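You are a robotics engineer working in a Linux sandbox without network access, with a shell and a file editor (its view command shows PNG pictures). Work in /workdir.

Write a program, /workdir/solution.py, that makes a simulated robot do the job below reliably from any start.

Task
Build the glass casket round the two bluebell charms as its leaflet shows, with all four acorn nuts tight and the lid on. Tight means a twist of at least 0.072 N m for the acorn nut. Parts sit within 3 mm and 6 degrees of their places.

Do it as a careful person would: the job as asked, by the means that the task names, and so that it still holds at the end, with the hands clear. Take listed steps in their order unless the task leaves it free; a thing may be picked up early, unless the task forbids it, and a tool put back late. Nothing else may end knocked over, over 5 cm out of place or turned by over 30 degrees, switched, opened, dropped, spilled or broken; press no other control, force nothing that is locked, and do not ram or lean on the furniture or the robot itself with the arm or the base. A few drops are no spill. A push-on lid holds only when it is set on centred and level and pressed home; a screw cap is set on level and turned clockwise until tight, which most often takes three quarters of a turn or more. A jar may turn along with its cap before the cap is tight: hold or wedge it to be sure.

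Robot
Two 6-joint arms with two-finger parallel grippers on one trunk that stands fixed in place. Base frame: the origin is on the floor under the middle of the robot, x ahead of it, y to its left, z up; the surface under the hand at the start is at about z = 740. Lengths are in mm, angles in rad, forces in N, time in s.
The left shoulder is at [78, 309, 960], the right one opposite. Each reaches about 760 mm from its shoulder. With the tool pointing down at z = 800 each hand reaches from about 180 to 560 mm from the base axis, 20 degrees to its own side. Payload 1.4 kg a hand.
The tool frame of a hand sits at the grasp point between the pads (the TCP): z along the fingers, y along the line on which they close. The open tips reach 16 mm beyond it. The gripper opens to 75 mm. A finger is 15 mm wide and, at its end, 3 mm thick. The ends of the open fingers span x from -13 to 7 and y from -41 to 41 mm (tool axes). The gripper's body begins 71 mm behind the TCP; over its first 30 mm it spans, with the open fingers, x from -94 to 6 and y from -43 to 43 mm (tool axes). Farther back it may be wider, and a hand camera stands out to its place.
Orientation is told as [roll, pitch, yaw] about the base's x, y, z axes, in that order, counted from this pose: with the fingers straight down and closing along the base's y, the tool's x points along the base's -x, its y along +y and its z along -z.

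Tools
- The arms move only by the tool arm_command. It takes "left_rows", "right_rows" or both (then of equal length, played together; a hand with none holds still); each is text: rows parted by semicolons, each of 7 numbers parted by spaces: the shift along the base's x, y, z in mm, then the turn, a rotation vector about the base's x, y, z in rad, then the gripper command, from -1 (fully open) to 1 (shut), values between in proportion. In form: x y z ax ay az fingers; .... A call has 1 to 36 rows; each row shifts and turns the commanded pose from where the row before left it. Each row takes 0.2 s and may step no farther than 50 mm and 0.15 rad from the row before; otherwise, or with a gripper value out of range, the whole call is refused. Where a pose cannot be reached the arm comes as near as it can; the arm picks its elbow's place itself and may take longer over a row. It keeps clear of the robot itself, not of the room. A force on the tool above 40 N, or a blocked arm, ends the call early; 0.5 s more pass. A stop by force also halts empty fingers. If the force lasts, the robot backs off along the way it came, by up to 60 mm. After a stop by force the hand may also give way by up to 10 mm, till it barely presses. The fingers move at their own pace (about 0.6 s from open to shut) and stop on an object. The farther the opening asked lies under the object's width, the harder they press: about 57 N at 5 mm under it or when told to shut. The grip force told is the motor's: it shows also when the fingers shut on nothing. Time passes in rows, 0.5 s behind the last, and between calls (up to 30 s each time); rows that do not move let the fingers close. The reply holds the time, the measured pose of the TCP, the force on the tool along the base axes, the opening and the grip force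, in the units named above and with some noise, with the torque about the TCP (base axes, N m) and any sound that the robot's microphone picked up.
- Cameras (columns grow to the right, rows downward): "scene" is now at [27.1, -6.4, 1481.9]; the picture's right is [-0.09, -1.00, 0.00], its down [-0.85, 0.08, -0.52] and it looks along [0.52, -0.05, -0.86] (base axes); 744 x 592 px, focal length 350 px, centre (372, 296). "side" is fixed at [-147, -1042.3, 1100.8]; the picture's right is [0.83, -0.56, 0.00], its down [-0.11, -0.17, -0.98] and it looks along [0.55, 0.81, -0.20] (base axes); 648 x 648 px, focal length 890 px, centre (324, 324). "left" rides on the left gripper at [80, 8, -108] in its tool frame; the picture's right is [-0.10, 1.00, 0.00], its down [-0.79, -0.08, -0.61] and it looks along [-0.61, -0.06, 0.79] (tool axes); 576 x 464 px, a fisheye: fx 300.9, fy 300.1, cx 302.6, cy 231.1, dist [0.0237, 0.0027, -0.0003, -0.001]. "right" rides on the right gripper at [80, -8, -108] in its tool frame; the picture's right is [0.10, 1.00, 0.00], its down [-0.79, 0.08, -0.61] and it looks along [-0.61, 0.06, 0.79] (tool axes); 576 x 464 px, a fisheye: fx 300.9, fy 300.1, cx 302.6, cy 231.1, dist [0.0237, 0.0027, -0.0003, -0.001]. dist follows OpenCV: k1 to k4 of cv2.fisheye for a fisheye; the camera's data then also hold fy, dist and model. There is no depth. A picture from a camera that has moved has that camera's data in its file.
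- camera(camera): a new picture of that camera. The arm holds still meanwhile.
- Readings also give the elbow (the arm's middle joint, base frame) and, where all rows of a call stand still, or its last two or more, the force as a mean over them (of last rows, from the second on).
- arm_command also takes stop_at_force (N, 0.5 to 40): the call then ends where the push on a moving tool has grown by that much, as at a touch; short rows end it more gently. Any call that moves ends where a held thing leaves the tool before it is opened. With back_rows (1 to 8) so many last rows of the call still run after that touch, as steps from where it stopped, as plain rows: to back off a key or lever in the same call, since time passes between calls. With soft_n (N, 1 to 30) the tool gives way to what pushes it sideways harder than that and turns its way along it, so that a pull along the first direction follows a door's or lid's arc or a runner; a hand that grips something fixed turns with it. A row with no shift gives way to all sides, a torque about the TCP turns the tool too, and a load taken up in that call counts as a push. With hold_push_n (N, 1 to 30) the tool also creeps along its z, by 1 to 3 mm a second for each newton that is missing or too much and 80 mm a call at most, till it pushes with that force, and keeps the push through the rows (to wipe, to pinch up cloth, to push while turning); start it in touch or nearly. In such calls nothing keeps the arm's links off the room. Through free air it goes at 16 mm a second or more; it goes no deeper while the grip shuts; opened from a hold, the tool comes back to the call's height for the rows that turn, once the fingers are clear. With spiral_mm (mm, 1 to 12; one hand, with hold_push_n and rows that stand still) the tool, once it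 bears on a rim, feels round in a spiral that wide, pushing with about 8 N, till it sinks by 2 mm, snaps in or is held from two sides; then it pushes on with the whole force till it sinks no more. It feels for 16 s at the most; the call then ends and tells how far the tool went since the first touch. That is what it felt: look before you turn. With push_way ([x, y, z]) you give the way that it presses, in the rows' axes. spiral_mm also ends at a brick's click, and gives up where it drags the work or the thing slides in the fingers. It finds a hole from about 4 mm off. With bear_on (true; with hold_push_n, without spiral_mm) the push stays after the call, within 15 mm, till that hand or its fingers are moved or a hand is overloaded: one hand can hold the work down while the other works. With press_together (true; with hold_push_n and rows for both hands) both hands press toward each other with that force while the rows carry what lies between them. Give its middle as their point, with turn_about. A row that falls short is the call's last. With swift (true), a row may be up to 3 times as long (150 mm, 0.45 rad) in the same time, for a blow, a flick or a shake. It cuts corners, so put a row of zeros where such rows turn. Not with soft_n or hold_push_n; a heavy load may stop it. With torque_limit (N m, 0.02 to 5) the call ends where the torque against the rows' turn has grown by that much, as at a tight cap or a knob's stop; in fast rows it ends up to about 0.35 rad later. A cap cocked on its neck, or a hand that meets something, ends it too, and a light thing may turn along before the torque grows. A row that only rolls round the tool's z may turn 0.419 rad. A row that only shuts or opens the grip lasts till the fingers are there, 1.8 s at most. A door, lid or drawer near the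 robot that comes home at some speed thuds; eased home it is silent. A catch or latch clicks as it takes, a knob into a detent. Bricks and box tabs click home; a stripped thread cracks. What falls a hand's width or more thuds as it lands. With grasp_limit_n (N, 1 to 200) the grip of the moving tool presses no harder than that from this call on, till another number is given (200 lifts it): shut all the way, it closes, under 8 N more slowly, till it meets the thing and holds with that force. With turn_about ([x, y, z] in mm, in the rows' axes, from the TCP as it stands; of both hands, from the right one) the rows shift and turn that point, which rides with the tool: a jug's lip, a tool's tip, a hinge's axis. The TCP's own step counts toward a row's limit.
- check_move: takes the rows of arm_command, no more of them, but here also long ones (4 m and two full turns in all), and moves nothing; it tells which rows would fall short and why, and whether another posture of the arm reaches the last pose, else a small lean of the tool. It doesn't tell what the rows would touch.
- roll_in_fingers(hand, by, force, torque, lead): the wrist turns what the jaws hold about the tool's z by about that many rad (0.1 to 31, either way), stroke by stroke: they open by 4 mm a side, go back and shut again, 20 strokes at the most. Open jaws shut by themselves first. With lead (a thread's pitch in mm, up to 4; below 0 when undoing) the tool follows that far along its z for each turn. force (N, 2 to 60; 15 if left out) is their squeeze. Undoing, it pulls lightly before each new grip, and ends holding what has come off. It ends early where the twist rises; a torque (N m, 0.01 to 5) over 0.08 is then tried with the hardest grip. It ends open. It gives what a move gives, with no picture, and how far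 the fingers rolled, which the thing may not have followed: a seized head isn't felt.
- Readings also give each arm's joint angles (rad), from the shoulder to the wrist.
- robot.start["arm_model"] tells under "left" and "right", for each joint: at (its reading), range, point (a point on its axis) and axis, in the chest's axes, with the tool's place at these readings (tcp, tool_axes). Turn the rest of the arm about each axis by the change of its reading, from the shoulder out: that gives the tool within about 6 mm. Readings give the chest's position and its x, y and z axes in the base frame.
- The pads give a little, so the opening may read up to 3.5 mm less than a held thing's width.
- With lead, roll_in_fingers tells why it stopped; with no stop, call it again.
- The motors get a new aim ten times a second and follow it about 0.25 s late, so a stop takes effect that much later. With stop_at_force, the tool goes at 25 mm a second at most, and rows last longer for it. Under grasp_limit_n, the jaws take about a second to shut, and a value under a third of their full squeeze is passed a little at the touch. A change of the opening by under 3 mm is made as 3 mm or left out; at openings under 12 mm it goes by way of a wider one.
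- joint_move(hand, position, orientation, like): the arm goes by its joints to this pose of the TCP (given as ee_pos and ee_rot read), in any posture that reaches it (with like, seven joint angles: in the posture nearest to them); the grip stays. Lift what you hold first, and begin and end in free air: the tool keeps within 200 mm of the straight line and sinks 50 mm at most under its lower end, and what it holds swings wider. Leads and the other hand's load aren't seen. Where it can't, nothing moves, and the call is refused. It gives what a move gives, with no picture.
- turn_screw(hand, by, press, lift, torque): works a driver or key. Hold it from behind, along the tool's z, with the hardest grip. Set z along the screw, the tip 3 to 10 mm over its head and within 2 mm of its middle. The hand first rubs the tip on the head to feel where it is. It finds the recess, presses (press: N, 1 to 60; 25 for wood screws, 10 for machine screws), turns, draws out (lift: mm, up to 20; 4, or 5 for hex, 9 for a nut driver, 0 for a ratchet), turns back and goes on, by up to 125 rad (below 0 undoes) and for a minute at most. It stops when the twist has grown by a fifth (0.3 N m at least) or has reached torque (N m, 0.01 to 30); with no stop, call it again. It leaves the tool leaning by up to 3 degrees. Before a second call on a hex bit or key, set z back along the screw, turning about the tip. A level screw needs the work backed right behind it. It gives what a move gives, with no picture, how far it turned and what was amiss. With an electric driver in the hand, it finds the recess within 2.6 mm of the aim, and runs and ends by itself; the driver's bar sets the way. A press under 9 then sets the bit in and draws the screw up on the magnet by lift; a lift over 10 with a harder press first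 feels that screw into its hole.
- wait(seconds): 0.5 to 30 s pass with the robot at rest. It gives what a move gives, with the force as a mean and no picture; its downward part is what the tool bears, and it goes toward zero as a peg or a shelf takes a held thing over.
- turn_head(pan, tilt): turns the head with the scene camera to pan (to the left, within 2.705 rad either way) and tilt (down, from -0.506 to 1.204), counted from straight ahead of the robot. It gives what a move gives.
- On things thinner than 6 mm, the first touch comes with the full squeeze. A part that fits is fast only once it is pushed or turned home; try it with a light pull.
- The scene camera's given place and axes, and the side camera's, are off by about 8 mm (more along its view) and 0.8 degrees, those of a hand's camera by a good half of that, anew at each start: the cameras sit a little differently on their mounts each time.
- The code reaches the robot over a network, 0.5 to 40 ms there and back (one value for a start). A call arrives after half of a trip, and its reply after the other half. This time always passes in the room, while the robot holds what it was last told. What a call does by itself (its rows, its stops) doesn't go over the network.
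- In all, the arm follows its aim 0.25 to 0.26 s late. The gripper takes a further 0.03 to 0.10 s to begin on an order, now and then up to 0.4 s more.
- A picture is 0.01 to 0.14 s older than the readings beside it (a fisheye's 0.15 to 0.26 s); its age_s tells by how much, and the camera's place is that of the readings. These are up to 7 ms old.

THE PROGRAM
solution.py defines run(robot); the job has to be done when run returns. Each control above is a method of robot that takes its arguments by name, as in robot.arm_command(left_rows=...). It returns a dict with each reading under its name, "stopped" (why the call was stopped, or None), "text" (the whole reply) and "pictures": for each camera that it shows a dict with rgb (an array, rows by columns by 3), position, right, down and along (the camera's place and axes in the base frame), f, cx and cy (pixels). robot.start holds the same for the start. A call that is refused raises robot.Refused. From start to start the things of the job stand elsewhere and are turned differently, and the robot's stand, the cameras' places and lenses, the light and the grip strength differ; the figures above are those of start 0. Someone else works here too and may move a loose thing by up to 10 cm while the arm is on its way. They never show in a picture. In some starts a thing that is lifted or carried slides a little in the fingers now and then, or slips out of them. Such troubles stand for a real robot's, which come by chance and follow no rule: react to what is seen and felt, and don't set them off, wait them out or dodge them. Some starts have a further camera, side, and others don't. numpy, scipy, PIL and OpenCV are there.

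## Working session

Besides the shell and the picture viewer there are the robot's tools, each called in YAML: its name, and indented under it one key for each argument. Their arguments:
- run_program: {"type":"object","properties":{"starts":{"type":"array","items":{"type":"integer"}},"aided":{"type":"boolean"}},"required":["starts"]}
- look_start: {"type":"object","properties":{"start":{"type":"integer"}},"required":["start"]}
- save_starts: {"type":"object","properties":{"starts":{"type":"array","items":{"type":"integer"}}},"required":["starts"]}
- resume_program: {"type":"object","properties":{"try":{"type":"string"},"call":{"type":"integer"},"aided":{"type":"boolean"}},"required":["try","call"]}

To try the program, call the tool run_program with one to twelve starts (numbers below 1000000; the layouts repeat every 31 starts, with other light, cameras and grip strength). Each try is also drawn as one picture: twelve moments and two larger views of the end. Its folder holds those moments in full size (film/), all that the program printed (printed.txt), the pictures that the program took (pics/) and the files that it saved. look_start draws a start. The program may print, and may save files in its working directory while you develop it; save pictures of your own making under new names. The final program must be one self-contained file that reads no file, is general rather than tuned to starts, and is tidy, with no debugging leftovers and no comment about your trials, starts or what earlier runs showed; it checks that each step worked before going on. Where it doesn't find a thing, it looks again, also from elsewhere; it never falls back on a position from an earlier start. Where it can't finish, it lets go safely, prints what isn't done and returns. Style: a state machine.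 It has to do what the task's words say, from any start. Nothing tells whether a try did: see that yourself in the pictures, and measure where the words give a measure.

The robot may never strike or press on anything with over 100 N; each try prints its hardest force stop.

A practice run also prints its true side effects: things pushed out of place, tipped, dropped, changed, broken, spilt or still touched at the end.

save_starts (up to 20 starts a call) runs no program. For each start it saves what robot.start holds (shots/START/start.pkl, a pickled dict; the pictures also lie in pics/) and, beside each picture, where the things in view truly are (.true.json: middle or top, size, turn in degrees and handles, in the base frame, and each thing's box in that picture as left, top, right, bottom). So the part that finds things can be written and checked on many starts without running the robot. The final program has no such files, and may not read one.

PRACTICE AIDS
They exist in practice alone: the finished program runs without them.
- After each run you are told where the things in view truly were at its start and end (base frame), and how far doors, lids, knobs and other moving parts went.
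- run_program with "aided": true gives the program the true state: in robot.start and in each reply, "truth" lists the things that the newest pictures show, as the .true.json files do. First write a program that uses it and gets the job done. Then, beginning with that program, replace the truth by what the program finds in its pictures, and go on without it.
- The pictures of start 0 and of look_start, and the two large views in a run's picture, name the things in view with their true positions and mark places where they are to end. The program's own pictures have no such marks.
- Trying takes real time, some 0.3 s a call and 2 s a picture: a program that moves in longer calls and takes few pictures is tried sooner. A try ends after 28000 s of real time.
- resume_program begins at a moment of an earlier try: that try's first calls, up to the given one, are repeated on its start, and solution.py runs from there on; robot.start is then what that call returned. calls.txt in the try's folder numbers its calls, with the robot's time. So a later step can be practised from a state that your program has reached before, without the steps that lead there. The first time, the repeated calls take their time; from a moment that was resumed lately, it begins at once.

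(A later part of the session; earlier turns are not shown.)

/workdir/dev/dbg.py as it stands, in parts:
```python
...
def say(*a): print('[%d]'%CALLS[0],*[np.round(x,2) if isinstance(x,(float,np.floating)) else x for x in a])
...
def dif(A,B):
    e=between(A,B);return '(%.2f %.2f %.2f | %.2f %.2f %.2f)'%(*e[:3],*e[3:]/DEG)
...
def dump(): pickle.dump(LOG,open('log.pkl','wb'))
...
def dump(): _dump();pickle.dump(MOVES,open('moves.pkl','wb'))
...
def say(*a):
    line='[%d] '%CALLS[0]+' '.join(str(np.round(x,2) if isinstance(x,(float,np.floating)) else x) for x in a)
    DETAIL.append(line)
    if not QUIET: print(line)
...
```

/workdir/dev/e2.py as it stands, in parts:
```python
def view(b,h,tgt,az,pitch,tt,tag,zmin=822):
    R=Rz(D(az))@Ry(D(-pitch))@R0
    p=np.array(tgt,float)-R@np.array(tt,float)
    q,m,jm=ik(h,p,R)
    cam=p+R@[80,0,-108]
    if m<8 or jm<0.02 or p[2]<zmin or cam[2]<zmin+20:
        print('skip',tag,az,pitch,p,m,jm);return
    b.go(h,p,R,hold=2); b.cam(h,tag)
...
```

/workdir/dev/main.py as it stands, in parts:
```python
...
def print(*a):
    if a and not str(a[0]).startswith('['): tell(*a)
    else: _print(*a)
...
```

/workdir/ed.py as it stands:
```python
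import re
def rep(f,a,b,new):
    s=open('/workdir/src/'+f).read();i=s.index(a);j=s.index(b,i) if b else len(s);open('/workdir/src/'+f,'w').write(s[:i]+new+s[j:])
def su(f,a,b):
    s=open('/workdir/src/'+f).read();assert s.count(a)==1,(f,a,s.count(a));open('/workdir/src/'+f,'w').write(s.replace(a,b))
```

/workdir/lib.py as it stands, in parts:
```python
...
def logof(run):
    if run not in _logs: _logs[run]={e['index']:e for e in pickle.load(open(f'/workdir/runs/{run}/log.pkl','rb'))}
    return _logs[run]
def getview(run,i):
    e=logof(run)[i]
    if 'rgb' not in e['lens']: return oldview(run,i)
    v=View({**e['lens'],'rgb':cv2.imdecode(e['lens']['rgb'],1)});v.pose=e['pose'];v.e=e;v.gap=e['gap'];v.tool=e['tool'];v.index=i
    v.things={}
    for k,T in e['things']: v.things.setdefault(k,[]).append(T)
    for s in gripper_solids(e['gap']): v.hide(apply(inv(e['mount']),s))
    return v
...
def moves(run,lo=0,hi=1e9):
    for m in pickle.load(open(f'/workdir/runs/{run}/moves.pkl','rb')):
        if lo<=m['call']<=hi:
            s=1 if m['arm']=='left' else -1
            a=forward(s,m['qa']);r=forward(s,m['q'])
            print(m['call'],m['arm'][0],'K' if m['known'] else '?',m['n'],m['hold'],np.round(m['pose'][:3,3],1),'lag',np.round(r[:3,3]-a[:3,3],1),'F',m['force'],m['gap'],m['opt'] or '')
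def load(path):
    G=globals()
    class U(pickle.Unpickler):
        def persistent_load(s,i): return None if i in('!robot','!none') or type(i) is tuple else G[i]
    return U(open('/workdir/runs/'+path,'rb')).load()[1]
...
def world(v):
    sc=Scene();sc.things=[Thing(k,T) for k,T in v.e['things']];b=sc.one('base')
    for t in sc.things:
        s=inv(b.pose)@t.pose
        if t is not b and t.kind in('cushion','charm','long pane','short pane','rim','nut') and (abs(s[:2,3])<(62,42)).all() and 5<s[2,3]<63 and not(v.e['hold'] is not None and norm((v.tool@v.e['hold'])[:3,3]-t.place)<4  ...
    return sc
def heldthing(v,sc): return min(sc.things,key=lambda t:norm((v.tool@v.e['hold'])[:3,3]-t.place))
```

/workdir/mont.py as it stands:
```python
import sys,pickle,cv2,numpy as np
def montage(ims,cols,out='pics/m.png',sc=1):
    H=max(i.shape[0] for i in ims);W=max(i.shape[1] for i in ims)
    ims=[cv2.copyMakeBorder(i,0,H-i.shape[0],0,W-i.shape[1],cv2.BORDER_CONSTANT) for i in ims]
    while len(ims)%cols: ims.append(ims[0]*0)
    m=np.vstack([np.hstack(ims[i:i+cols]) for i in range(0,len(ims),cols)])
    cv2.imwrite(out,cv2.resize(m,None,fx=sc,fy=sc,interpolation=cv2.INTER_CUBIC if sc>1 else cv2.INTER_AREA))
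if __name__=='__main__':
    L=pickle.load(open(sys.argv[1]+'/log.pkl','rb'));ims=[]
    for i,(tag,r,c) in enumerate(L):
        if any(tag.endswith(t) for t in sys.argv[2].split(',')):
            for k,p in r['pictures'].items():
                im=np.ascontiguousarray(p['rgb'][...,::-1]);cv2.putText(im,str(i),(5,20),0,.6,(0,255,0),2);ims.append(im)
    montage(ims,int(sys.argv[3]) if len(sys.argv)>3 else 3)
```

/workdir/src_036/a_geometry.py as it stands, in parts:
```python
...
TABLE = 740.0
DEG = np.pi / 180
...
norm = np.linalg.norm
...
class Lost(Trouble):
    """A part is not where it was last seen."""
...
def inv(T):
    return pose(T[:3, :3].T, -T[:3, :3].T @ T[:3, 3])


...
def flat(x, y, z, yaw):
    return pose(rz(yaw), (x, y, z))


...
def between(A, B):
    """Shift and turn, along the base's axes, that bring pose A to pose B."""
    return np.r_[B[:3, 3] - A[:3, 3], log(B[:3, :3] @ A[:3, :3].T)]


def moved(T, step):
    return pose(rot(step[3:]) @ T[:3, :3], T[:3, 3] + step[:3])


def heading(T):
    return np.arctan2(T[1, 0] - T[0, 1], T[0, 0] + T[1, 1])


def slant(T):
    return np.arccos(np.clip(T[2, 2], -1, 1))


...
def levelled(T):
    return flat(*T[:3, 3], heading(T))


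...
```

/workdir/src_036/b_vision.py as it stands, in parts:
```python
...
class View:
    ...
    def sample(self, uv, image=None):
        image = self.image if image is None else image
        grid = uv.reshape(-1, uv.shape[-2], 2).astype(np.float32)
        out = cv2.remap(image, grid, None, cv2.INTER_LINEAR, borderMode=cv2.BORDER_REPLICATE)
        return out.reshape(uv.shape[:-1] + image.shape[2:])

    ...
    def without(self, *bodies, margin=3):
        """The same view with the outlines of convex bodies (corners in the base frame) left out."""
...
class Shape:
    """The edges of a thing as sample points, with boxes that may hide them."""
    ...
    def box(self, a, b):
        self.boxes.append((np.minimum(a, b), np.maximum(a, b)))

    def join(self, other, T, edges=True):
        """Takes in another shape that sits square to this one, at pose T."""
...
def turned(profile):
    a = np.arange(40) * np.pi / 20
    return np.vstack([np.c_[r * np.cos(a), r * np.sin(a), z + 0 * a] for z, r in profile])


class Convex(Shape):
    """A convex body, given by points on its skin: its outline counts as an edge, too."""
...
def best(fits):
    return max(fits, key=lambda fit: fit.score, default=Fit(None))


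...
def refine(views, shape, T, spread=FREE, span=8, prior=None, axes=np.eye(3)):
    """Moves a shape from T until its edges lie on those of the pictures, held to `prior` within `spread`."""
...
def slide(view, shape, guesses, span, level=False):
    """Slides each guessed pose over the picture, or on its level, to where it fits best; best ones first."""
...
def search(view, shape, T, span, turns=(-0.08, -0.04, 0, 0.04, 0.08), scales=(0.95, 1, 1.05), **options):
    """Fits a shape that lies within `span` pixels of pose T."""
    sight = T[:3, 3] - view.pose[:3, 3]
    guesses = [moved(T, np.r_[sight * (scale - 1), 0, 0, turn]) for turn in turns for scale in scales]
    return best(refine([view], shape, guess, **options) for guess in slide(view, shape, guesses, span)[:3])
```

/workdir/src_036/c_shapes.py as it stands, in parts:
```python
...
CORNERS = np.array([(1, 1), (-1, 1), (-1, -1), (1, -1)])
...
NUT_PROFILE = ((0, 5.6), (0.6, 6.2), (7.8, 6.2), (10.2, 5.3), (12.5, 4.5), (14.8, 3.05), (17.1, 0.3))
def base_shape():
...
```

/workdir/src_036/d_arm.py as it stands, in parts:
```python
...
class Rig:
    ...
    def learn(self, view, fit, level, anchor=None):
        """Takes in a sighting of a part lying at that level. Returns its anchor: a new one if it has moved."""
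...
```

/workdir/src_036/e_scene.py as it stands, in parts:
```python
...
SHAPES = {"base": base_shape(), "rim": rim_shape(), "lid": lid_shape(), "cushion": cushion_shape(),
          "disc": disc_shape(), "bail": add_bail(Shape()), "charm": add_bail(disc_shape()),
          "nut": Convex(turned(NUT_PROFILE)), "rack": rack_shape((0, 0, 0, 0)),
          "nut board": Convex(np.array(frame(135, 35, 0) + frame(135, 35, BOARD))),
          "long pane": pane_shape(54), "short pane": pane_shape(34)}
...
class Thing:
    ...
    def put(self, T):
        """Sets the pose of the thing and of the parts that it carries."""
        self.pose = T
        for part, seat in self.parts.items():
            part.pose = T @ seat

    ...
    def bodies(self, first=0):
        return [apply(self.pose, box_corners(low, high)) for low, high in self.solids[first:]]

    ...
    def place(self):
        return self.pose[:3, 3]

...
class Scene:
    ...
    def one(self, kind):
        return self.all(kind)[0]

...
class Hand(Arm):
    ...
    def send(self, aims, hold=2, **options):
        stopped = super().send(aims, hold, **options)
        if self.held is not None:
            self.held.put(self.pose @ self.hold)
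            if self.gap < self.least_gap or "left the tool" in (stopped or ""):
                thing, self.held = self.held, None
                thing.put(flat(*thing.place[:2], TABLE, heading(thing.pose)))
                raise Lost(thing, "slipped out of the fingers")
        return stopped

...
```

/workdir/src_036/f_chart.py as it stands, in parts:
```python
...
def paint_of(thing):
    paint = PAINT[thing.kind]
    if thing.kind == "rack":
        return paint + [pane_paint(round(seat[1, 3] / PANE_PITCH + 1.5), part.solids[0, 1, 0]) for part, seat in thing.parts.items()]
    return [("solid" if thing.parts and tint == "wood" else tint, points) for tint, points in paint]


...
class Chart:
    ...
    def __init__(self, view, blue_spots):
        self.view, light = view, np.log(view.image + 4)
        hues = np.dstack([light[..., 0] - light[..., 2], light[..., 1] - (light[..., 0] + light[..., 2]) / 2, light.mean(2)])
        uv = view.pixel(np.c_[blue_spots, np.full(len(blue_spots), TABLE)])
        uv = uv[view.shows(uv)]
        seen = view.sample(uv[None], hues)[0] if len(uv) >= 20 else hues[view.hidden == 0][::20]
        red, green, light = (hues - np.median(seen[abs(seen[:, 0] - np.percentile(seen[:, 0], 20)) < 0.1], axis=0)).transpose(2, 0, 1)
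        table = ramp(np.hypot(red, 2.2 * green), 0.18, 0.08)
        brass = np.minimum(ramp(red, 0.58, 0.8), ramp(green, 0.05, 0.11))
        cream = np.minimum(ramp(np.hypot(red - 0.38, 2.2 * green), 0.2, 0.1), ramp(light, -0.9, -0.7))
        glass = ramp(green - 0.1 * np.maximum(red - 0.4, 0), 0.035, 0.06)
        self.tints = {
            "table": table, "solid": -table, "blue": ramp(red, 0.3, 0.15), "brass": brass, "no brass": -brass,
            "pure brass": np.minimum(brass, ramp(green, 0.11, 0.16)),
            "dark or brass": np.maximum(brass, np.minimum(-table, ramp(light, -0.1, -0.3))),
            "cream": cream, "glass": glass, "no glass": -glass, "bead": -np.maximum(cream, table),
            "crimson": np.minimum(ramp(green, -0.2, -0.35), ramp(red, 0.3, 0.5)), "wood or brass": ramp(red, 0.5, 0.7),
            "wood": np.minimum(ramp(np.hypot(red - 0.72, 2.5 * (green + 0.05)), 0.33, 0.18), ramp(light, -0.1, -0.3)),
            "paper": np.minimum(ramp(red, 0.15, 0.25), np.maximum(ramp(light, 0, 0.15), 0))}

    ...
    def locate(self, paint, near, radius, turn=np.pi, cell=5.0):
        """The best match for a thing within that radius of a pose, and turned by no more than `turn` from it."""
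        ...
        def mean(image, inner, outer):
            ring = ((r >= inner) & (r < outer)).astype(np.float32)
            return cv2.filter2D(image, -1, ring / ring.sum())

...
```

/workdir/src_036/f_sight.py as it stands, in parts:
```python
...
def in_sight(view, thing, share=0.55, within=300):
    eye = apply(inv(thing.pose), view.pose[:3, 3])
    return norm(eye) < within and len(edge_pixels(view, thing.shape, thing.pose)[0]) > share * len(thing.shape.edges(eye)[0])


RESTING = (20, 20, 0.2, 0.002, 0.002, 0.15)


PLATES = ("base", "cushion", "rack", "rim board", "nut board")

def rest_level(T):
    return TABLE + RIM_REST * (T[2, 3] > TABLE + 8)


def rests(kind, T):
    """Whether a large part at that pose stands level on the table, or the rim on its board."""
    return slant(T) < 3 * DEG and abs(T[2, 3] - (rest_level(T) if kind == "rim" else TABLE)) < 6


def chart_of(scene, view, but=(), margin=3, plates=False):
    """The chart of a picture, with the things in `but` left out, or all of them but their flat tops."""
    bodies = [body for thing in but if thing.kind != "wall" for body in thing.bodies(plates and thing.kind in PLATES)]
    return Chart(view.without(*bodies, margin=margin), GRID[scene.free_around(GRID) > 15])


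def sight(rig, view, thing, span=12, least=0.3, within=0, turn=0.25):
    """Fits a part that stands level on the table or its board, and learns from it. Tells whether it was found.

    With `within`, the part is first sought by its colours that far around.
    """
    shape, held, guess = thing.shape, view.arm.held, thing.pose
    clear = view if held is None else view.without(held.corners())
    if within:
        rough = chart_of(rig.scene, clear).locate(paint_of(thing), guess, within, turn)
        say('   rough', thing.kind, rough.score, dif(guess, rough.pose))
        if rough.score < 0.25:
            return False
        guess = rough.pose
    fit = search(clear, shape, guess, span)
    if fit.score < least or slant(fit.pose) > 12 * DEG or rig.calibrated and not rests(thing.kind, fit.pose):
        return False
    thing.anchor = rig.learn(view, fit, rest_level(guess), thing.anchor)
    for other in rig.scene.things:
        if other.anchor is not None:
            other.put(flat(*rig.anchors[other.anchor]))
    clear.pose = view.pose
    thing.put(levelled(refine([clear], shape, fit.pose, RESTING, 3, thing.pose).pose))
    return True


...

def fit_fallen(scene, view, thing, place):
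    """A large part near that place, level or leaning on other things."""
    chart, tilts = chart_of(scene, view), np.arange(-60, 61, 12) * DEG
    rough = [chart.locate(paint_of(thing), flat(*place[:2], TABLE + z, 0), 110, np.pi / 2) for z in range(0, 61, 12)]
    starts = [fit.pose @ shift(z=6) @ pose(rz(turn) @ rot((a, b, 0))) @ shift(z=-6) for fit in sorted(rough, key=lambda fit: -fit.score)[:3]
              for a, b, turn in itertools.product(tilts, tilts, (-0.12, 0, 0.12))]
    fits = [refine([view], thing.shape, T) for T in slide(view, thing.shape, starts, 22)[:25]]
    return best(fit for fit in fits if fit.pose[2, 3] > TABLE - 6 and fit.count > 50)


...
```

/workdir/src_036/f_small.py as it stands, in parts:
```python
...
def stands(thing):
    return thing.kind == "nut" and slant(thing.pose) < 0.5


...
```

View /workdir/pics/m.png

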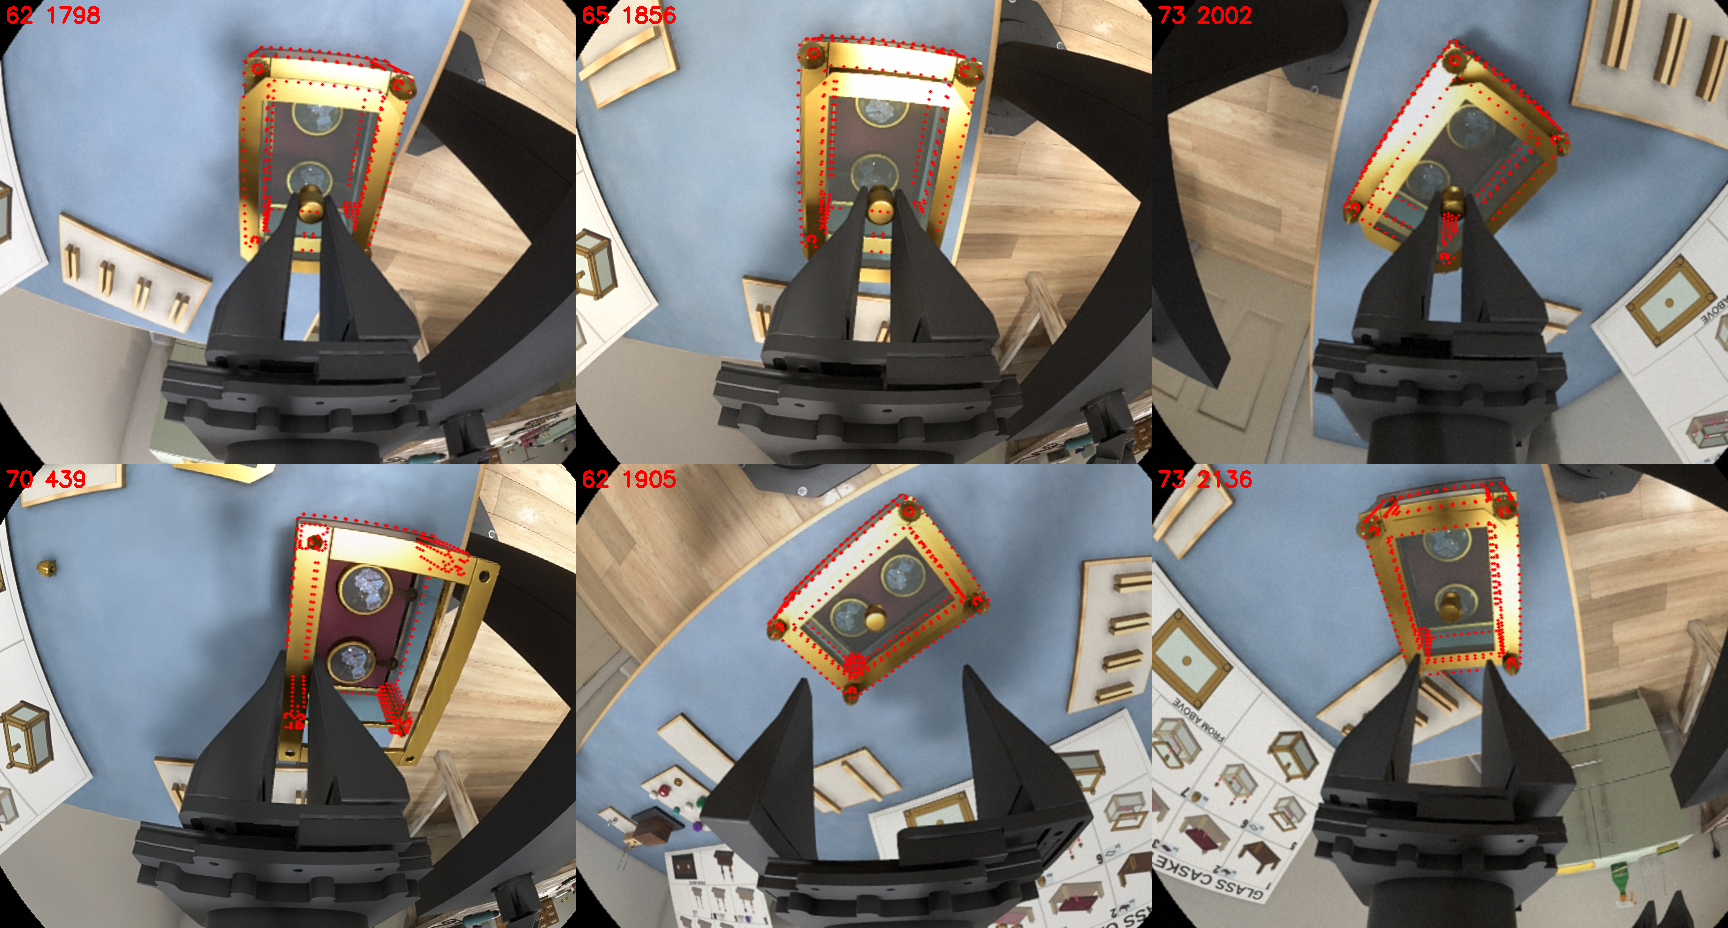

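```bash
cd /workdir; export OMP_NUM_THREADS=1; python3 - <<'E'
from ed import *
su('c_shapes.py','''def base_shape():
    shape = Shape()''','''def base_shape(upright_edges=(0, 1, 2, 5, 6, 7, 10, 11)):
    shape = Shape()''')
su('c_shapes.py',"        for i in (0, 1, 2, 5, 6, 7, 10, 11):","        for i in upright_edges:")
su('c_shapes.py','''    shape.box((-4.5, -4.5, 14), (4.5, 4.5, 26))
''','''    for sign in (1, -1):
        shape.box((c - x, sign * 26, 6), (x - c, sign * y, 10))
        shape.box((sign * 46, c - y, 6), (sign * x, y - c, 10))
    shape.box((-4.5, -4.5, 14), (4.5, 4.5, 26))
''')
su('c_shapes.py','''def add_bail(shape):''','''def nut_shape():
    shape = Convex(turned(NUT_PROFILE))
    shape.box((-6, -6, -1), (6, 6, 17))
    return shape


def add_bail(shape):''')
su('e_scene.py','"nut": Convex(turned(NUT_PROFILE)),','"nut": nut_shape(), "walled base": base_shape((0, 1, 2, 10, 11)),')
su('e_scene.py','''        shape = Shape().join(SHAPES[self.kind], np.eye(4))
        for part, seat in self.parts.items():
            shape.join(part.shape, seat, edges=part.kind == "rim" or self.kind == "rack")''','''        walled = any(part.kind == "rim" for part in self.parts)
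        shape = Shape().join(SHAPES["walled base" if walled else self.kind], np.eye(4))
        for part, seat in self.parts.items():
            shape.join(part.shape, seat, edges=part.kind == "rim" or self.kind == "rack")''')
E
cat >> lib.py <<'E'
def isheld(v,sc):
    if v.e['hold'] is None or v.gap>62: return None
    h=heldthing(v,sc);return h if norm((v.tool@v.e['hold'])[:3,3]-h.place)<.01 else None
E
cat > t7.py <<'E'
from lib import *
import random
random.seed(1)
LEVEL=(20,20,.7,.006,.006,.15)
def lev(view,shape,T,span,sp=LEVEL):
    guesses=[moved(T,np.r_[0,0,0,0,0,t]) for t in(-.08,-.04,0,.04,.08)]
    return best(refine([view],shape,g,sp,4,prior=T) for g in [T]+slide(view,shape,guesses,span,True)[:3])
rows=[]
for r in sys.argv[1:]:
    run=f'036_start{r}';L=[i for i in logof(run) if i>75]
    for i in random.sample(L,min(len(L),45)):
        v=getview(run,i);sc=world(v);b=sc.one('base');h=isheld(v,sc)
        if h is b or not in_sight(v,b,.5,260): continue
        c=v.without(*h.bodies()) if h else v
        f=search(c,b.shape,b.pose,12);g=lev(c,b.shape,b.pose,12)
        if g.pose is None or f.pose is None: continue
        k=refine([c],b.shape,g.pose,(20,20,3,.02,.02,.15),3)
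        e=between(b.pose,f.pose);e2=between(b.pose,k.pose)
        rows.append((int(r),i,len(b.parts),h.kind if h else '',f.score,g.score,k.score,k.count,e,e2,between(b.pose,g.pose)))
pickle.dump(rows,open(f'/tmp/rows{sys.argv[1]}.pkl','wb'))
E
(python3 t7.py 62 65 67 70 & python3 t7.py 73 75 76 71 69; wait); python3 - <<'E'
import pickle,numpy as np
np.set_printoptions(precision=2,suppress=True,linewidth=170)
R=pickle.load(open('/tmp/rows62.pkl','rb'))+pickle.load(open('/tmp/rows73.pkl','rb'))
print(len(R))
sc=np.r_[1,1,1,57.3,57.3,57.3]
for name,sel in(('open',lambda r:r[2]<8),('rim',lambda r:r[2]>=8)):
    S=[r for r in R if sel(r)];print(name,len(S))
    for j in(4,5,6): print('  score',j,np.percentile([r[j] for r in S],[0,5,25,50,75]))
    for j in(8,9,10): print('  dev',j,np.percentile(abs(np.array([r[j]*sc for r in S])),[50,90,100],axis=0).tolist().__repr__()[:0],*np.percentile(abs(np.array([r[j]*sc for r in S])),[50,90,100],axis=0))
for r in R:
    if abs(r[4]-r[6])>.03 or r[6]<.33: print(*r[:4],np.array(r[4:7]),r[7],r[8]*sc,r[9]*sc)
E
```

```text
248
open 143
  score 4 [0.33 0.37 0.45 0.5  0.53]
  score 5 [0.31 0.37 0.44 0.5  0.53]
  score 6 [0.33 0.37 0.45 0.5  0.53]
  dev 8  [0.41 0.46 0.36 0.22 0.15 0.11] [1.25 1.38 1.18 0.67 0.48 0.44] [5.31 3.98 4.7  2.6  1.36 2.44]
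  dev 9  [0.46 0.47 0.34 0.21 0.15 0.11] [1.26 1.26 1.11 0.61 0.47 0.43] [5.27 3.96 4.7  0.96 1.3  2.44]
  dev 10  [0.43 0.42 0.29 0.17 0.11 0.11] [1.32 1.23 0.88 0.42 0.4  0.46] [5.23 3.38 4.3  0.71 0.71 2.44]
rim 105
  score 4 [0.32 0.37 0.44 0.5  0.55]
  score 5 [0.23 0.37 0.44 0.5  0.54]
  score 6 [0.23 0.37 0.45 0.51 0.55]
  dev 8  [0.63 0.45 0.43 0.32 0.42 0.22] [2.56 1.8  1.79 0.94 1.51 0.7 ] [ 6.54  6.1  40.59  4.96  4.59  4.58]
  dev 9  [0.61 0.46 0.46 0.21 0.4  0.19] [2.68 1.37 1.56 0.67 1.15 0.67] [6.91 6.02 3.45 1.12 2.24 5.34]
  dev 10  [0.54 0.44 0.41 0.17 0.3  0.19] [2.33 1.4  1.26 0.49 0.9  0.66] [6.75 6.   2.61 0.83 1.51 4.77]
62 1064 11 nut [0.39 0.31 0.31] 292 [-1.37 -0.75 -1.46  0.1  -0.14  0.17] [-4.78  0.85  0.12 -0.2   0.75 -0.72]
62 1905 12  [0.37 0.36 0.33] 285 [  0.43  -5.25 -10.88   0.05   1.23  -0.29] [-0.14 -4.44 -0.46  0.75  1.04 -0.19]
62 1922 12  [0.35 0.23 0.23] 279 [ 5.89 -1.84 -7.28  2.85 -2.74  0.2 ] [ 2.36 -1.23 -3.45  0.08 -0.6  -0.16]
65 971 10 nut [0.32 0.44 0.44] 324 [ 0.24 -0.03 -0.11 -0.02 -0.1  -0.7 ] [ 2.52 -1.13 -1.19  0.1  -0.63 -0.06]
65 637 8  [0.37 0.4  0.41] 321 [-2.69 -0.78 -0.84 -0.19  0.65  0.08] [-1.85 -0.13 -1.45 -0.15  0.3   0.05]
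67 1206 9  [0.34 0.37 0.45] 352 [ 2.17 -6.1   0.43 -0.52  1.01  4.39] [ 3.6  -5.82 -0.46 -0.09  0.17  5.34]
73 981 10  [0.47 0.4  0.39] 237 [-6.54  1.08 -1.87 -0.68  0.96  0.76] [-6.91 -0.38 -1.39 -0.04  1.15  1.03]
73 2062 12 lid [0.74 0.64 0.64] 144 [ 1.2  -3.38 -0.61 -2.89 -1.11 -0.04] [ 1.76 -0.86  0.49 -0.49 -1.66 -0.03]
75 655 9  [0.43 0.51 0.51] 185 [-2.19 -4.59  2.73 -4.37  1.44  0.28] [-0.63 -0.6  -0.51 -0.   -0.19  0.18]
75 631 9  [0.49 0.53 0.53] 186 [ 1.14  0.25 -0.19  0.34 -1.58 -0.13] [-0.11 -0.18  0.54  0.14 -0.4  -0.18]
75 624 9  [0.43 0.51 0.51] 185 [ 1.44 -1.03 -0.07 -0.73 -1.99 -0.09] [-0.12 -0.71  0.19 -0.09 -0.4  -0.09]
```

```bash
cd /workdir; export OMP_NUM_THREADS=1; cat > t7.py <<'E'
from lib import *
import random
random.seed(2)
LEVEL=(20,20,.5,.004,.004,.15)
def lev(view,shape,T,span,sp=LEVEL,n=4,wide=0):
    guesses=[moved(T,np.r_[0,0,0,0,0,t]) for t in np.arange(-.09,.1,.03)]
    st=[T]+slide(view,shape,guesses,span,True)[:n]
    fits=[refine([view],shape,g,sp,4,prior=T) for g in st]
    if wide: fits+=[refine([view],shape,g,sp,8,prior=T) for g in st[:2]]
    if wide>1:
        st=[moved(best(fits).pose,np.r_[d,0,0,0,0]) for d in 2.5*CORNERS]
        fits+=[refine([view],shape,g,sp,4,prior=T) for g in st]
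    return fits
def pol(c,s,f): return refine([c],s,f.pose,(20,20,3,.02,.02,.15),3)
rows=[]
for r in sys.argv[1:]:
    run=f'036_start{r}';L=[i for i in logof(run) if i>400]
    for i in random.sample(L,min(len(L),75)):
        v=getview(run,i);sc=world(v);b=sc.one('base');h=isheld(v,sc)
        if h is b or not in_sight(v,b,.5,260): continue
        c=v.without(*h.bodies()) if h else v;s=b.shape
        f=search(c,s,b.pose,12);t0=time.time();F=lev(c,s,b.pose,12,wide=2);t1=time.time()-t0
        if f.pose is None: continue
        fl=refine([c],s,levelled(f.pose),LEVEL,4,prior=b.pose)
        opts=[f,pol(c,s,best(F[:5])),pol(c,s,best(F[:7])),pol(c,s,best(F)),pol(c,s,best(F[:5]+[fl])),best(pol(c,s,x) for x in F[:7])]
        rows.append((int(r),i,len(b.parts),h.kind if h else '',np.array([o.score for o in opts]),[between(b.pose,o.pose) for o in opts],t1))
pickle.dump(rows,open(f'/tmp/rows{sys.argv[1]}.pkl','wb'))
E
(python3 t7.py 62 65 67 & python3 t7.py 73 75 71 70; wait); python3 - <<'E'
import pickle,numpy as np
np.set_printoptions(precision=2,suppress=True,linewidth=170)
R=pickle.load(open('/tmp/rows62.pkl','rb'))+pickle.load(open('/tmp/rows73.pkl','rb'))
print(len(R),np.mean([r[6] for r in R]))
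sc=np.r_[1,1,1,57.3,57.3,57.3]
S=np.array([r[4] for r in R]);top=S.max(1)
print(((top[:,None]-S)>.025).sum(0))
for r in R:
    if r[4].max()-r[4][[2,3,4,5]].min()>.025: print(*r[:4],r[4],r[5][r[4].argmax()]*sc,r[5][3]*sc)
E
```

```text
316 0.41843723722651033
[24 12 13 12  8  6]
62 1899 12  [0.4  0.36 0.36 0.36 0.36 0.38] [-4.05  0.16 16.23  1.36  1.42 -0.07] [-0.51 -0.28  0.95 -0.61  0.39  0.01]
62 1922 12  [0.35 0.24 0.24 0.23 0.24 0.24] [ 5.89 -1.84 -7.28  2.85 -2.74  0.2 ] [ 3.66 -1.84  4.7   2.15 -0.28  0.15]
62 1905 12  [0.37 0.33 0.33 0.33 0.33 0.33] [  0.43  -5.25 -10.88   0.05   1.23  -0.29] [-0.13 -4.44 -0.46  0.76  1.04 -0.19]
62 1934 12  [0.29 0.26 0.26 0.26 0.26 0.27] [-5.8   0.67 -4.42 -1.04  0.51 -0.15] [-5.18  1.   -2.52 -0.91 -0.2  -0.11]
67 933 7  [0.48 0.36 0.36 0.48 0.48 0.37] [ 3.67  3.55 -0.12  0.09 -0.2   0.68] [ 3.67  3.54 -0.12  0.09 -0.2   0.68]
67 1269 9 nut [0.48 0.43 0.44 0.44 0.43 0.48] [-4.36 -1.21  2.54 -0.62  1.61 -0.2 ] [-3.67 -1.36  2.1  -0.74  1.14 -0.06]
73 843 9 nut [0.39 0.36 0.36 0.36 0.39 0.39] [-5.47 -3.11 -3.34 -0.03  0.61  0.56] [-6.06 -3.92 -3.03 -0.16  0.37  0.32]
73 2002 12 lid [0.69 0.64 0.64 0.64 0.64 0.64] [ 0.65 -3.9   0.67 -3.39 -0.76 -0.09] [ 1.35 -0.9   0.16 -0.52 -1.42 -0.09]
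73 473 7  [0.52 0.49 0.49 0.49 0.52 0.5 ] [ 0.53  2.43  1.4   1.35 -0.02  0.67] [ 0.57  1.03  0.1  -0.13  0.01  0.63]
73 2030 12 lid [0.68 0.63 0.63 0.63 0.63 0.63] [ 1.28 -3.53 12.95 -3.05 -1.   -0.18] [ 1.97 -1.1   0.62 -0.4  -1.6  -0.18]
73 752 9  [0.49 0.53 0.51 0.51 0.53 0.53] [ 1.27  0.28  1.09 -0.07 -2.11  0.16] [ 1.03  0.33  0.96 -0.03 -1.9   0.17]
73 1162 11  [0.42 0.31 0.31 0.32 0.42 0.31] [ 3.   -0.1   2.15 -0.49 -0.57  0.34] [13.17 -3.27  1.12  0.15 -0.5   1.64]
75 598 8 nut [0.46 0.49 0.45 0.45 0.45 0.49] [-2.66  3.07  2.3   0.27  0.98  1.44] [-2.44  2.74  1.93  0.08  0.44  1.9 ]
71 656 8 nut [0.47 0.44 0.44 0.44 0.44 0.46] [-3.09  1.92  3.16  0.38  1.41  0.86] [-3.13  1.72  2.93  0.3   1.28  1.16]
```

```bash
cd /workdir; for s in 62 65 67 70 71 73 75; do echo == $s; awk '/STATE fit_rim/{p=1} /STATE fit_nuts/{p=0} p' runs/036_start$s/detail.txt | grep -v "CHECKP\|STATE" | cut -c1-150 | head -24; done
```

```text
== 62
[472] take rim right tilt 0 cost 1.23 (583.8 -170.0 757.0 yaw -91.7 slant 0.0) -> (371.6 11.1 798.6 yaw 89.7 slant 0.0)
[474] sight right rim True (-0.82 2.49 -1.44 | 0.00 0.00 0.94) None 19
[483]    hold rim 0.61 134 (0.30 0.01 0.83 | 0.16 -0.92 0.12) 0.61 (-0.00 0.00 -0.00 | 0.00 0.00 -0.00)
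[483] sight right base True (0.21 0.18 0.17 | 0.00 0.00 0.08) 16 16
[483]    miss [ -2.23  -0.93 -15.11] [-0.99  0.3   0.79]
[490]    hold rim 0.57 134 (0.17 -0.01 -0.06 | 0.32 0.20 -0.11) 0.57 (0.00 0.00 -0.00 | 0.00 0.00 0.00)
[490] sight right base True (-0.40 -0.29 -0.18 | 0.00 0.00 0.18) 16 16
[490]    miss [-0.42  0.11  0.13] [0.32 0.26 0.01]
[496]    entry -4.57 (-0.36 0.02 -4.57 | -0.38 -0.26 0.06)
[502]    end -0.16 (0.22 0.06 -0.16 | -0.17 -0.49 0.01)
[506] sight right base True (-0.30 -0.00 0.35 | 0.00 0.00 0.23) None 20
[508] sight right base True (0.91 -0.93 -0.98 | 0.00 0.00 -0.53) 20 20
[508]    inspect rim 0.67 361 (-0.00 -0.03 0.06 | 0.36 0.11 0.13)
== 65
[570] take rim right tilt 0 cost 7.06 (586.5 -103.5 757.0 yaw 100.4 slant 0.0) -> (370.4 8.1 798.8 yaw -90.9 slant 0.0)
[573] sight right rim True (0.56 3.68 -0.91 | 0.00 0.00 0.38) None 19
[581]    hold rim 0.62 134 (-0.03 0.17 0.24 | 0.09 -0.54 0.31) 0.62 (0.01 -0.00 0.00 | 0.03 0.02 -0.01)
[581] sight right base True (0.55 1.17 -0.04 | 0.00 0.00 -0.13) 18 18
[581]    miss [ -1.63   1.57 -13.93] [-0.47  0.06  0.43]
[587]    hold rim 0.6 134 (0.03 0.04 0.00 | 0.16 0.08 -0.05) 0.6 (0.00 -0.00 0.00 | 0.00 0.00 0.00)
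[587] sight right base True (-0.01 -0.27 -0.07 | 0.00 0.00 -0.13) 18 18
[587]    miss [ 0.06 -0.54  0.58] [0.18 0.2  0.04]
[590]    entry -1.46 (-0.14 0.49 -1.46 | -0.40 0.04 -0.04)
[599]    end -1.19 (0.50 0.60 -1.19 | 0.38 -0.66 -0.10)
[604] sight right base True (-0.17 0.52 -0.74 | 0.00 0.00 0.36) None 20
[606] sight right base True (0.26 0.33 0.65 | 0.00 0.00 -0.24) 20 20
[606]    inspect rim 0.61 338 (0.03 0.00 0.10 | -0.06 -0.12 0.03)
== 67
[975] take rim right tilt 0 cost 0.33 (391.5 -272.5 756.3 yaw -133.8 slant 0.0) -> (355.3 -73.0 797.7 yaw -112.5 slant 0.0)
[977] sight right rim True (0.75 0.13 -0.60 | 0.00 0.00 -0.15) 3 3
[983]    hold rim 0.61 155 (0.04 0.11 0.02 | 0.05 0.03 -0.18) 0.62 (-0.07 -0.09 -0.11 | 0.24 -0.02 -0.20)
[983] sight right base True (1.20 0.31 -0.05 | 0.00 0.00 0.10) 35 35
[983]    miss [  0.6    0.39 -17.09] [-0.14  0.29 -0.06]
[988]    hold rim 0.54 155 (0.11 -0.20 -0.20 | -0.08 0.14 -0.10) 0.55 (-0.05 -0.11 0.01 | 0.06 -0.04 -0.07)
[988] sight right base True (-0.51 -0.47 0.00 | 0.00 0.00 -0.10) 35 35
[988]    miss [-0.3  -0.33  1.28] [ 0.29 -0.24 -0.17]
[992]    entry -3.64 (-0.23 -0.18 -3.64 | -0.14 0.17 0.25)
[997]    end -0.52 (0.40 0.19 -0.52 | -0.02 -0.00 0.21)
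[1001] sight right base True (-0.16 0.36 0.09 | 0.00 0.00 0.08) None 38
[1003] sight right base True (0.07 -0.21 0.12 | 0.00 0.00 -0.04) 38 38
[1003]    inspect rim 0.65 368 (-0.13 -0.01 0.09 | -0.22 -0.03 0.05)
== 70
[425] take rim right tilt 0 cost 2.17 (587.0 -142.9 757.0 yaw -89.5 slant 0.0) -> (368.1 5.8 799.3 yaw 92.7 slant 0.0)
[428] sight right rim True (-0.39 2.34 -1.98 | 0.00 0.00 1.82) None 19
[439]    hold rim 0.62 155 (0.47 0.30 1.31 | -0.05 -0.60 -0.12) 0.62 (0.00 -0.00 -0.01 | 0.01 0.02 -0.00)
[439] sight right base False (0.00 0.00 0.00 | 0.00 0.00 0.00) 18 18
[439] fit_rim: the base is not where it was
[442]    hold rim 0.55 155 (0.05 0.09 0.17 | 0.02 -0.06 -0.13) 0.55 (0.00 -0.00 -0.00 | -0.00 -0.01 0.00)
[450]    down (1.61 -0.40 -1.88 | 0.14 -0.30 -0.43)
[455]    review lid 0.9 0.9 (0.00 -1.00 0.00 | 0.00 0.00 -0.69)
[455]    review base 0.91 0.91 (-3.00 1.00 0.00 | 0.00 0.00 -2.12)
[455]    review rack 0.81 0.81 (2.00 -2.50 0.00 | 0.00 0.00 -0.69)
[455]    review rim 0.81 0.81 (-2.00 -1.50 0.00 | 0.00 0.00 -0.33)
[457] sight left base True (0.53 0.42 0.21 | 0.00 0.00 0.28) 18 18
[457] take rim right tilt 0 cost 4.11 (588.2 -140.9 755.0 yaw -88.1 slant 0.0) -> (368.1 6.2 799.4 yaw 93.5 slant 0.0)
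[460] sight right rim True (-0.23 0.38 0.23 | 0.00 0.00 0.51) None 20
[470]    hold rim 0.39 154 (0.42 0.23 2.49 | 1.31 -1.88 -0.01) 0.64 (-0.09 0.25 -3.72 | -0.47 0.08 0.07)
[470] sight right base False (0.00 0.00 0.00 | 0.00 0.00 0.00) 18 18
[470] fit_rim: the base is not where it was
[475]    hold rim 0.55 154 (0.02 0.04 -0.01 | -0.03 0.02 -0.07) 0.55 (-0.01 -0.00 0.03 | -0.01 0.03 -0.01)
[482]    down (0.10 -0.16 -1.56 | 0.19 -0.19 -0.16)
[487]    review lid 0.9 0.9 (0.00 -1.00 0.00 | 0.00 0.00 -0.38)
[487]    review base 0.91 0.91 (-3.00 0.50 0.00 | 0.00 0.00 -1.76)
[487]    review rack 0.82 0.82 (2.00 -2.00 0.00 | 0.00 0.00 -0.69)
[487]    review rim 0.8 0.8 (-2.50 -1.50 0.00 | 0.00 0.00 -0.74)
[489] sight left base True (-0.31 0.09 0.24 | 0.00 0.00 0.12) 18 18
== 71
[545] take rim right tilt 20 cost 3.66 (578.7 -117.9 757.0 yaw 86.6 slant 0.0) -> (370.1 94.6 799.0 yaw 88.0 slant 0.0)
[548] sight right rim True (-0.72 -3.71 -1.13 | 0.00 0.00 0.46) None 23
[559]    hold rim 0.66 154 (-0.57 -0.12 0.33 | -0.08 0.10 -0.17) 0.66 (0.01 0.02 -0.02 | 0.01 -0.01 -0.01)
[559] sight right base True (0.02 0.23 -0.26 | 0.00 0.00 -0.12) 22 22
[559]    miss [ -0.19   0.71 -16.6 ] [ 0.34 -0.68 -0.22]
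[570]    hold rim 0.61 154 (0.03 0.04 0.07 | 0.12 0.00 -0.01) 0.61 (0.01 0.02 -0.01 | 0.00 -0.01 -0.00)
[570] sight right base True (-0.41 0.14 -0.04 | 0.00 0.00 0.08) 22 22
[570]    miss [-0.23  0.3  -1.27] [-0.21  0.08  0.17]
[576]    entry -3.91 (0.07 -0.21 -3.91 | 0.49 -0.41 -0.25)
[581]    end -0.49 (0.23 0.37 -0.49 | 0.72 -0.47 -0.25)
[585] sight right base True (0.32 -0.14 0.07 | 0.00 0.00 -0.12) None 24
[587] sight right base True (0.23 -0.39 -0.30 | 0.00 0.00 -0.12) 24 24
[587]    inspect rim 0.64 390 (0.29 -0.22 -0.54 | -0.50 -0.15 -0.04)
== 73
[502] take rim right tilt 0 cost 1.45 (583.1 -184.1 757.0 yaw -89.6 slant 0.0) -> (376.9 13.5 798.4 yaw 83.2 slant 0.0)
[504] sight right rim True (0.35 -0.53 -1.29 | 0.00 0.00 0.02) None 20
[516]    hold rim 0.62 143 (-0.04 0.04 1.14 | 0.16 -0.80 -0.01) 0.62 (-0.01 0.01 -0.02 | 0.03 0.01 0.00)
[516] sight right base True (1.19 -0.01 -0.01 | 0.00 0.00 0.18) 19 19
[516]    miss [  1.2   -0.37 -14.67] [-0.89  0.29  0.53]
[527]    hold rim 0.55 144 (0.03 -0.05 0.01 | 0.20 0.04 0.00) 0.55 (-0.00 0.00 0.00 | -0.00 -0.01 -0.00)
[527] sight right base True (0.43 -0.19 -0.00 | 0.00 0.00 0.05) 19 19
[527]    miss [-0.13 -0.72 -1.83] [-0.1   0.5   0.04]
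[533]    hold rim 0.56 143 (-0.04 0.03 0.10 | -0.03 -0.04 -0.02) 0.56 (-0.01 0.01 -0.02 | 0.01 0.01 -0.00)
[533] sight right base True (-0.35 0.09 0.00 | 0.00 0.00 -0.07) 19 19
[533]    miss [-0.4  -0.22  1.02] [ 0.08 -0.18  0.1 ]
[538]    entry -4.63 (-0.07 -0.23 -4.63 | -0.19 0.25 -0.09)
[544]    end -0.18 (0.46 0.17 -0.18 | 0.16 -0.20 -0.11)
[548] sight right base True (-0.53 1.56 0.06 | 0.00 0.00 0.40) None 21
[550] sight right base True (0.46 -1.49 0.34 | 0.00 0.00 -0.41) 21 21
[550]    inspect rim 0.62 386 (0.04 0.01 -0.08 | -0.23 -0.15 -0.04)
== 75
[457] take rim right tilt 25 cost 9.0 (607.4 -133.1 756.5 yaw 105.7 slant 0.0) -> (417.2 134.7 798.5 yaw 88.3 slant 0.0)
[460] sight right rim True (-0.09 0.24 -1.14 | 0.00 0.00 0.02) 3 3
[470]    hold rim 0.64 159 (0.80 -0.05 -0.13 | 0.19 0.34 -0.38) 0.64 (-0.00 0.00 0.00 | -0.00 0.00 -0.00)
[470] sight right base True (-1.13 0.85 0.55 | 0.00 0.00 0.05) 19 19
[470]    miss [ -0.58   3.03 -12.5 ] [ 0.77 -0.65 -0.18]
[481]    hold rim 0.59 158 (0.04 -0.14 0.02 | -0.18 0.02 -0.14) 0.59 (0.01 0.01 -0.01 | 0.00 -0.01 -0.00)
[481] sight right base True (0.43 -0.27 0.08 | 0.00 0.00 -0.08) 19 19
[481]    miss [ 0.56 -0.48 -1.15] [-0.12  0.11 -0.65]
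[488]    hold rim 0.58 159 (0.06 0.04 -0.01 | -0.02 0.01 -0.08) 0.58 (-0.00 -0.00 0.00 | 0.00 0.00 0.00)
[488] sight right base True (-0.66 0.20 -0.02 | 0.00 0.00 0.01) 19 19
[488]    miss [-0.85  0.59  0.44] [0.02 0.13 0.03]
[492]    hold rim 0.58 158 (0.05 -0.04 -0.03 | 0.03 -0.03 0.03) 0.58 (0.00 0.00 -0.00 | 0.00 0.00 0.00)
[492] sight right base True (0.08 -0.25 -0.06 | 0.00 0.00 0.03) 19 19
[492]    miss [-0.14 -0.37  0.67] [-0.14 -0.   -0.03]
[495]    entry -1.18 (-0.62 -0.64 -1.18 | 0.14 -0.00 0.03)
[503]    end -1.37 (0.39 0.19 -1.37 | 0.49 -0.31 0.11)
[507] sight right base True (0.43 -0.12 -0.67 | 0.00 0.00 -0.08) None 22
[509] sight right base True (0.91 -0.10 0.24 | 0.00 0.00 -0.10) 22 22
[509]    inspect rim 0.64 419 (0.00 0.06 -0.01 | 0.14 -0.02 0.08)
```

```bash
cd /workdir; export OMP_NUM_THREADS=1; grep -n "STOP\|SOUND" runs/036_start*/detail.txt | cut -c1-190 | sed 's/runs.036_start//; s/.detail.txt:[0-9]*//; s/arm_command stopped in//; s/(the readings.*//'; python3 - <<'E'
from lib import *
import re
for s in (62,64,65,69,75,76):
    for l in open(f'runs/036_start{s}/detail.txt'):
        if 'left the tool' in l:
            c=int(l[1:l.index(']')]);print('==',s,c);moves(f'036_start{s}',c-1,c+3)
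E
```

```text
62:[1834] STOP  row 29 (right hand): the held thing left the tool; the commanded pose is now the measured one
62:[1896] STOP  row 1 (right hand): the force on the tool passed its limit at 40 N 
64:[158] STOP  row 3 (right hand): the force on the tool passed its limit at 40 N 
64:[226] STOP  row 4 (left hand): the held thing left the tool; the commanded pose is now the measured one
64:[231] SOUND ['heard: thud']
65:[128] STOP  row 17 (left hand): the held thing left the tool; the commanded pose is now the measured one
65:[618] STOP  row 2 (right hand): the force on the tool passed its limit at 42 N 
69:[82] STOP  row 6 (right hand): the held thing left the tool; the commanded pose is now the measured one
73:[2130] STOP  row 1 (right hand): the force on the tool passed its limit at 40 N 
75:[108] STOP  row 5 (left hand): the held thing left the tool; the commanded pose is now the measured one
76:[174] STOP  row 33 (right hand): the held thing left the tool; the commanded pose is now the measured one
== 62 1834
1833 r K 8 1 [380.   17.  892.1] lag [ 5.1  0.8 -4.8] F [ 1.5  1.1 -2.1] 12.8 
1834 r ? 31 2 [ 393.9 -165.7  820. ] lag [0. 0. 0.] F [1.1 0.7 1.8] 6.8 
1836 r K 19 2 [ 203.4 -501.6 1000. ] lag [ 3.  -1.8  0. ] F [ 0.  -1.6  0. ] 0.0 
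== 64 226
225 l K 0 2 [333.5  46.3 771.9] lag [2.8 2.5 0.4] F [-0.4 -0.2  0.1] 65.5 {'grasp_limit_n': 35}
226 l ? 7 1 [331.3  47.8 786.9] lag [0. 0. 0.] F [ 0.2 -0.2 -0.2] 57.5 
228 l K 25 2 [201.5 501.1 998.7] lag [ 1.   1.5 -1.3] F [-0.4  1.4 -0.3] 57.5 
== 65 128
127 l K 1 1 [522.5 130.8 822.5] lag [ -7.9   2.4 -13.8] F [ 0.1  0.4 -2.8] 11.4 
128 l ? 15 2 [335.4  66.4 821. ] lag [0. 0. 0.] F [ 0.4  0.2 -0.1] 0.0 
129 l ? 8 1 [335.3  66.7 863.6] lag [ 0.3  0.6 -2.5] F [ 0.6 -0.6 -0.3] 0.0 
131 l K 25 2 [201.6 501.  998.3] lag [ 1.2  1.3 -1.7] F [ 0.2  0.7 -0.1] 0.0 
== 69 82
81 r K 7 1 [388.4 -11.3 801.2] lag [-2.6 -1.6 -6.2] F [ 2.7  2.  -2.2] 12.7 
82 r ? 39 2 [356.  -38.6 868.7] lag [0. 0. 0.] F [-0.9 -1.   0.3] 0.0 
84 r K 24 2 [ 202.7 -501.2  999.3] lag [ 2.3 -1.4 -0.7] F [ 0.  -0.1 -0.1] 0.0 
== 75 108
107 l K 6 1 [604.6 110.8 826.2] lag [-12.2   5.5 -20. ] F [ 0.5 -1.  -2.6] 11.8 
108 l ? 18 2 [573.2 122.4 845. ] lag [0. 0. 0.] F [-0.4 -0.4  0.1] 0.0 
110 l K 25 2 [200.8 501.4 998.7] lag [ 0.4  1.8 -1.3] F [-0.1 -0.3  0.5] 0.0 
== 76 174
173 r K 7 1 [ 408.8 -242.4  796.3] lag [-2.5 -0.8 -3.7] F [ 0.3  0.4 -1.8] 32.6 
174 r ? 34 2 [366.2  66.  815.5] lag [0. 0. 0.] F [ 6.2  5.6 -0.4] 8.2 
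176 r K 30 2 [ 202.  -501.1  999. ] lag [ 1.5 -1.3 -0.9] F [0.7 0.  0.6] 0.0 
```

```bash
cd /workdir; export OMP_NUM_THREADS=1; python3 - <<'E'
from ed import *
su('f_sight.py','''RESTING = (20, 20, 0.2, 0.002, 0.002, 0.15)


PLATES''','''RESTING = (20, 20, 0.2, 0.002, 0.002, 0.15)
LEVEL, NEARLY_LEVEL = (20, 20, 0.5, 0.004, 0.004, 0.15), (20, 20, 3, 0.02, 0.02, 0.15)
PLATES''')
rep('f_sight.py','def sight(rig','def fit_fallen','''def past_load(view):
    """The view without what the hand holds."""
    return view if view.arm.held is None else view.without(*view.arm.held.bodies())


def fit_standing(view, shape, T, span):
    """Fits a shape that stands about level, within `span` pixels of pose T."""
    guesses = [moved(T, np.r_[0, 0, 0, 0, 0, turn]) for turn in np.arange(-3, 4) * 0.03]
    free = search(view, shape, T, span)
    starts = [T] + slide(view, shape, guesses, span, True)[:4] + ([] if free.pose is None else [levelled(free.pose)])
    fits = sorted((refine([view], shape, start, LEVEL, 4, T) for start in starts), key=lambda fit: -fit.score)
    return best(refine([view], shape, fit.pose, NEARLY_LEVEL, 3) for fit in fits[:3]), free


def sight(rig, view, thing, span=12, least=0.3, within=0, turn=0.25):
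    """Fits a part that stands level on the table or its board, and learns from it. Tells whether it was found.

    With `within`, the part is first sought by its colours that far around.
    """
    shape, guess, clear = thing.shape, thing.pose, past_load(view)
    if within:
        rough = chart_of(rig.scene, clear).locate(paint_of(thing), guess, within, turn)
        say('   rough', thing.kind, rough.score, dif(guess, rough.pose))
        if rough.score < 0.25:
            return False
        guess = rough.pose
    fit = fit_standing(clear, shape, guess, span)[0] if rig.calibrated else search(clear, shape, guess, span)
    say('   fit', thing.kind, fit.score, fit.count, fit.pose is not None and dif(guess, fit.pose))
    if fit.score < least or slant(fit.pose) > 12 * DEG or rig.calibrated and not rests(thing.kind, fit.pose):
        return False
    thing.anchor = rig.learn(view, fit, rest_level(guess), thing.anchor)
    for other in rig.scene.things:
        if other.anchor is not None:
            other.put(flat(*rig.anchors[other.anchor]))
    clear.pose = view.pose
    thing.put(levelled(refine([clear], shape, fit.pose, RESTING, 3, thing.pose).pose))
    return True


def register(view, thing, span=8):
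    """Takes the camera's pose from a large part in the picture, however that stands."""
    standing, free = fit_standing(past_load(view), thing.shape, thing.pose, span)
    fit = free if free.score > standing.score + 0.02 else standing
    if fit.score < 0.25:
        raise Lost(thing)
    view.pose = thing.pose @ inv(fit.pose) @ view.pose


''')
su('e_scene.py','''            if self.gap < self.least_gap or "left the tool" in (stopped or ""):
                thing, self.held = self.held, None
                thing.put(flat(*thing.place[:2], TABLE, heading(thing.pose)))
                raise Lost(thing, "slipped out of the fingers")
''','''            thing, slipped = self.held, "left the tool" in (stopped or "")
            if slipped:
                super().send([], hold=4)
            if self.gap < self.least_gap:
                self.held = None
                thing.put(flat(*thing.place[:2], TABLE, heading(thing.pose)))
                raise Lost(thing, "slipped out of the fingers")
            if slipped:
                raise Lost(thing, "has shifted in the fingers")
''')
su('f_chart.py','''seen[:, 0], 20)) < 0.1], axis=0))''','''seen[:, 0], 20)) < 0.1], axis=0))''')
E
grep -n "Traceback" -A14 runs/036_start67/printed.txt | cut -c1-200; tail -12 runs/036_start67/detail.txt | cut -c1-170; grep -n "crash\|Error" -B8 runs/036_start67/printed.txt | cut -c1-220 | tail -22
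```

```text
[1607]    down (1.08 -2.31 0.67 | -1.78 -0.60 0.60)
    result = _quantile(arr,
                       quantiles=q,
    ...<2 lines>...
                       out=out,
                       weights=wgt)
    slices_having_nans = np.isnan(arr[-1, ...])
                                  ~~~^^^^^^^^^
IndexError: index -1 is out of bounds for axis 0 with size 0

5-    result = _quantile(arr,
6-                       quantiles=q,
7-    ...<2 lines>...
8-                       out=out,
9-                       weights=wgt)
11-    slices_having_nans = np.isnan(arr[-1, ...])
12-                                  ~~~^^^^^^^^^
13:IndexError: index -1 is out of bounds for axis 0 with size 0
```

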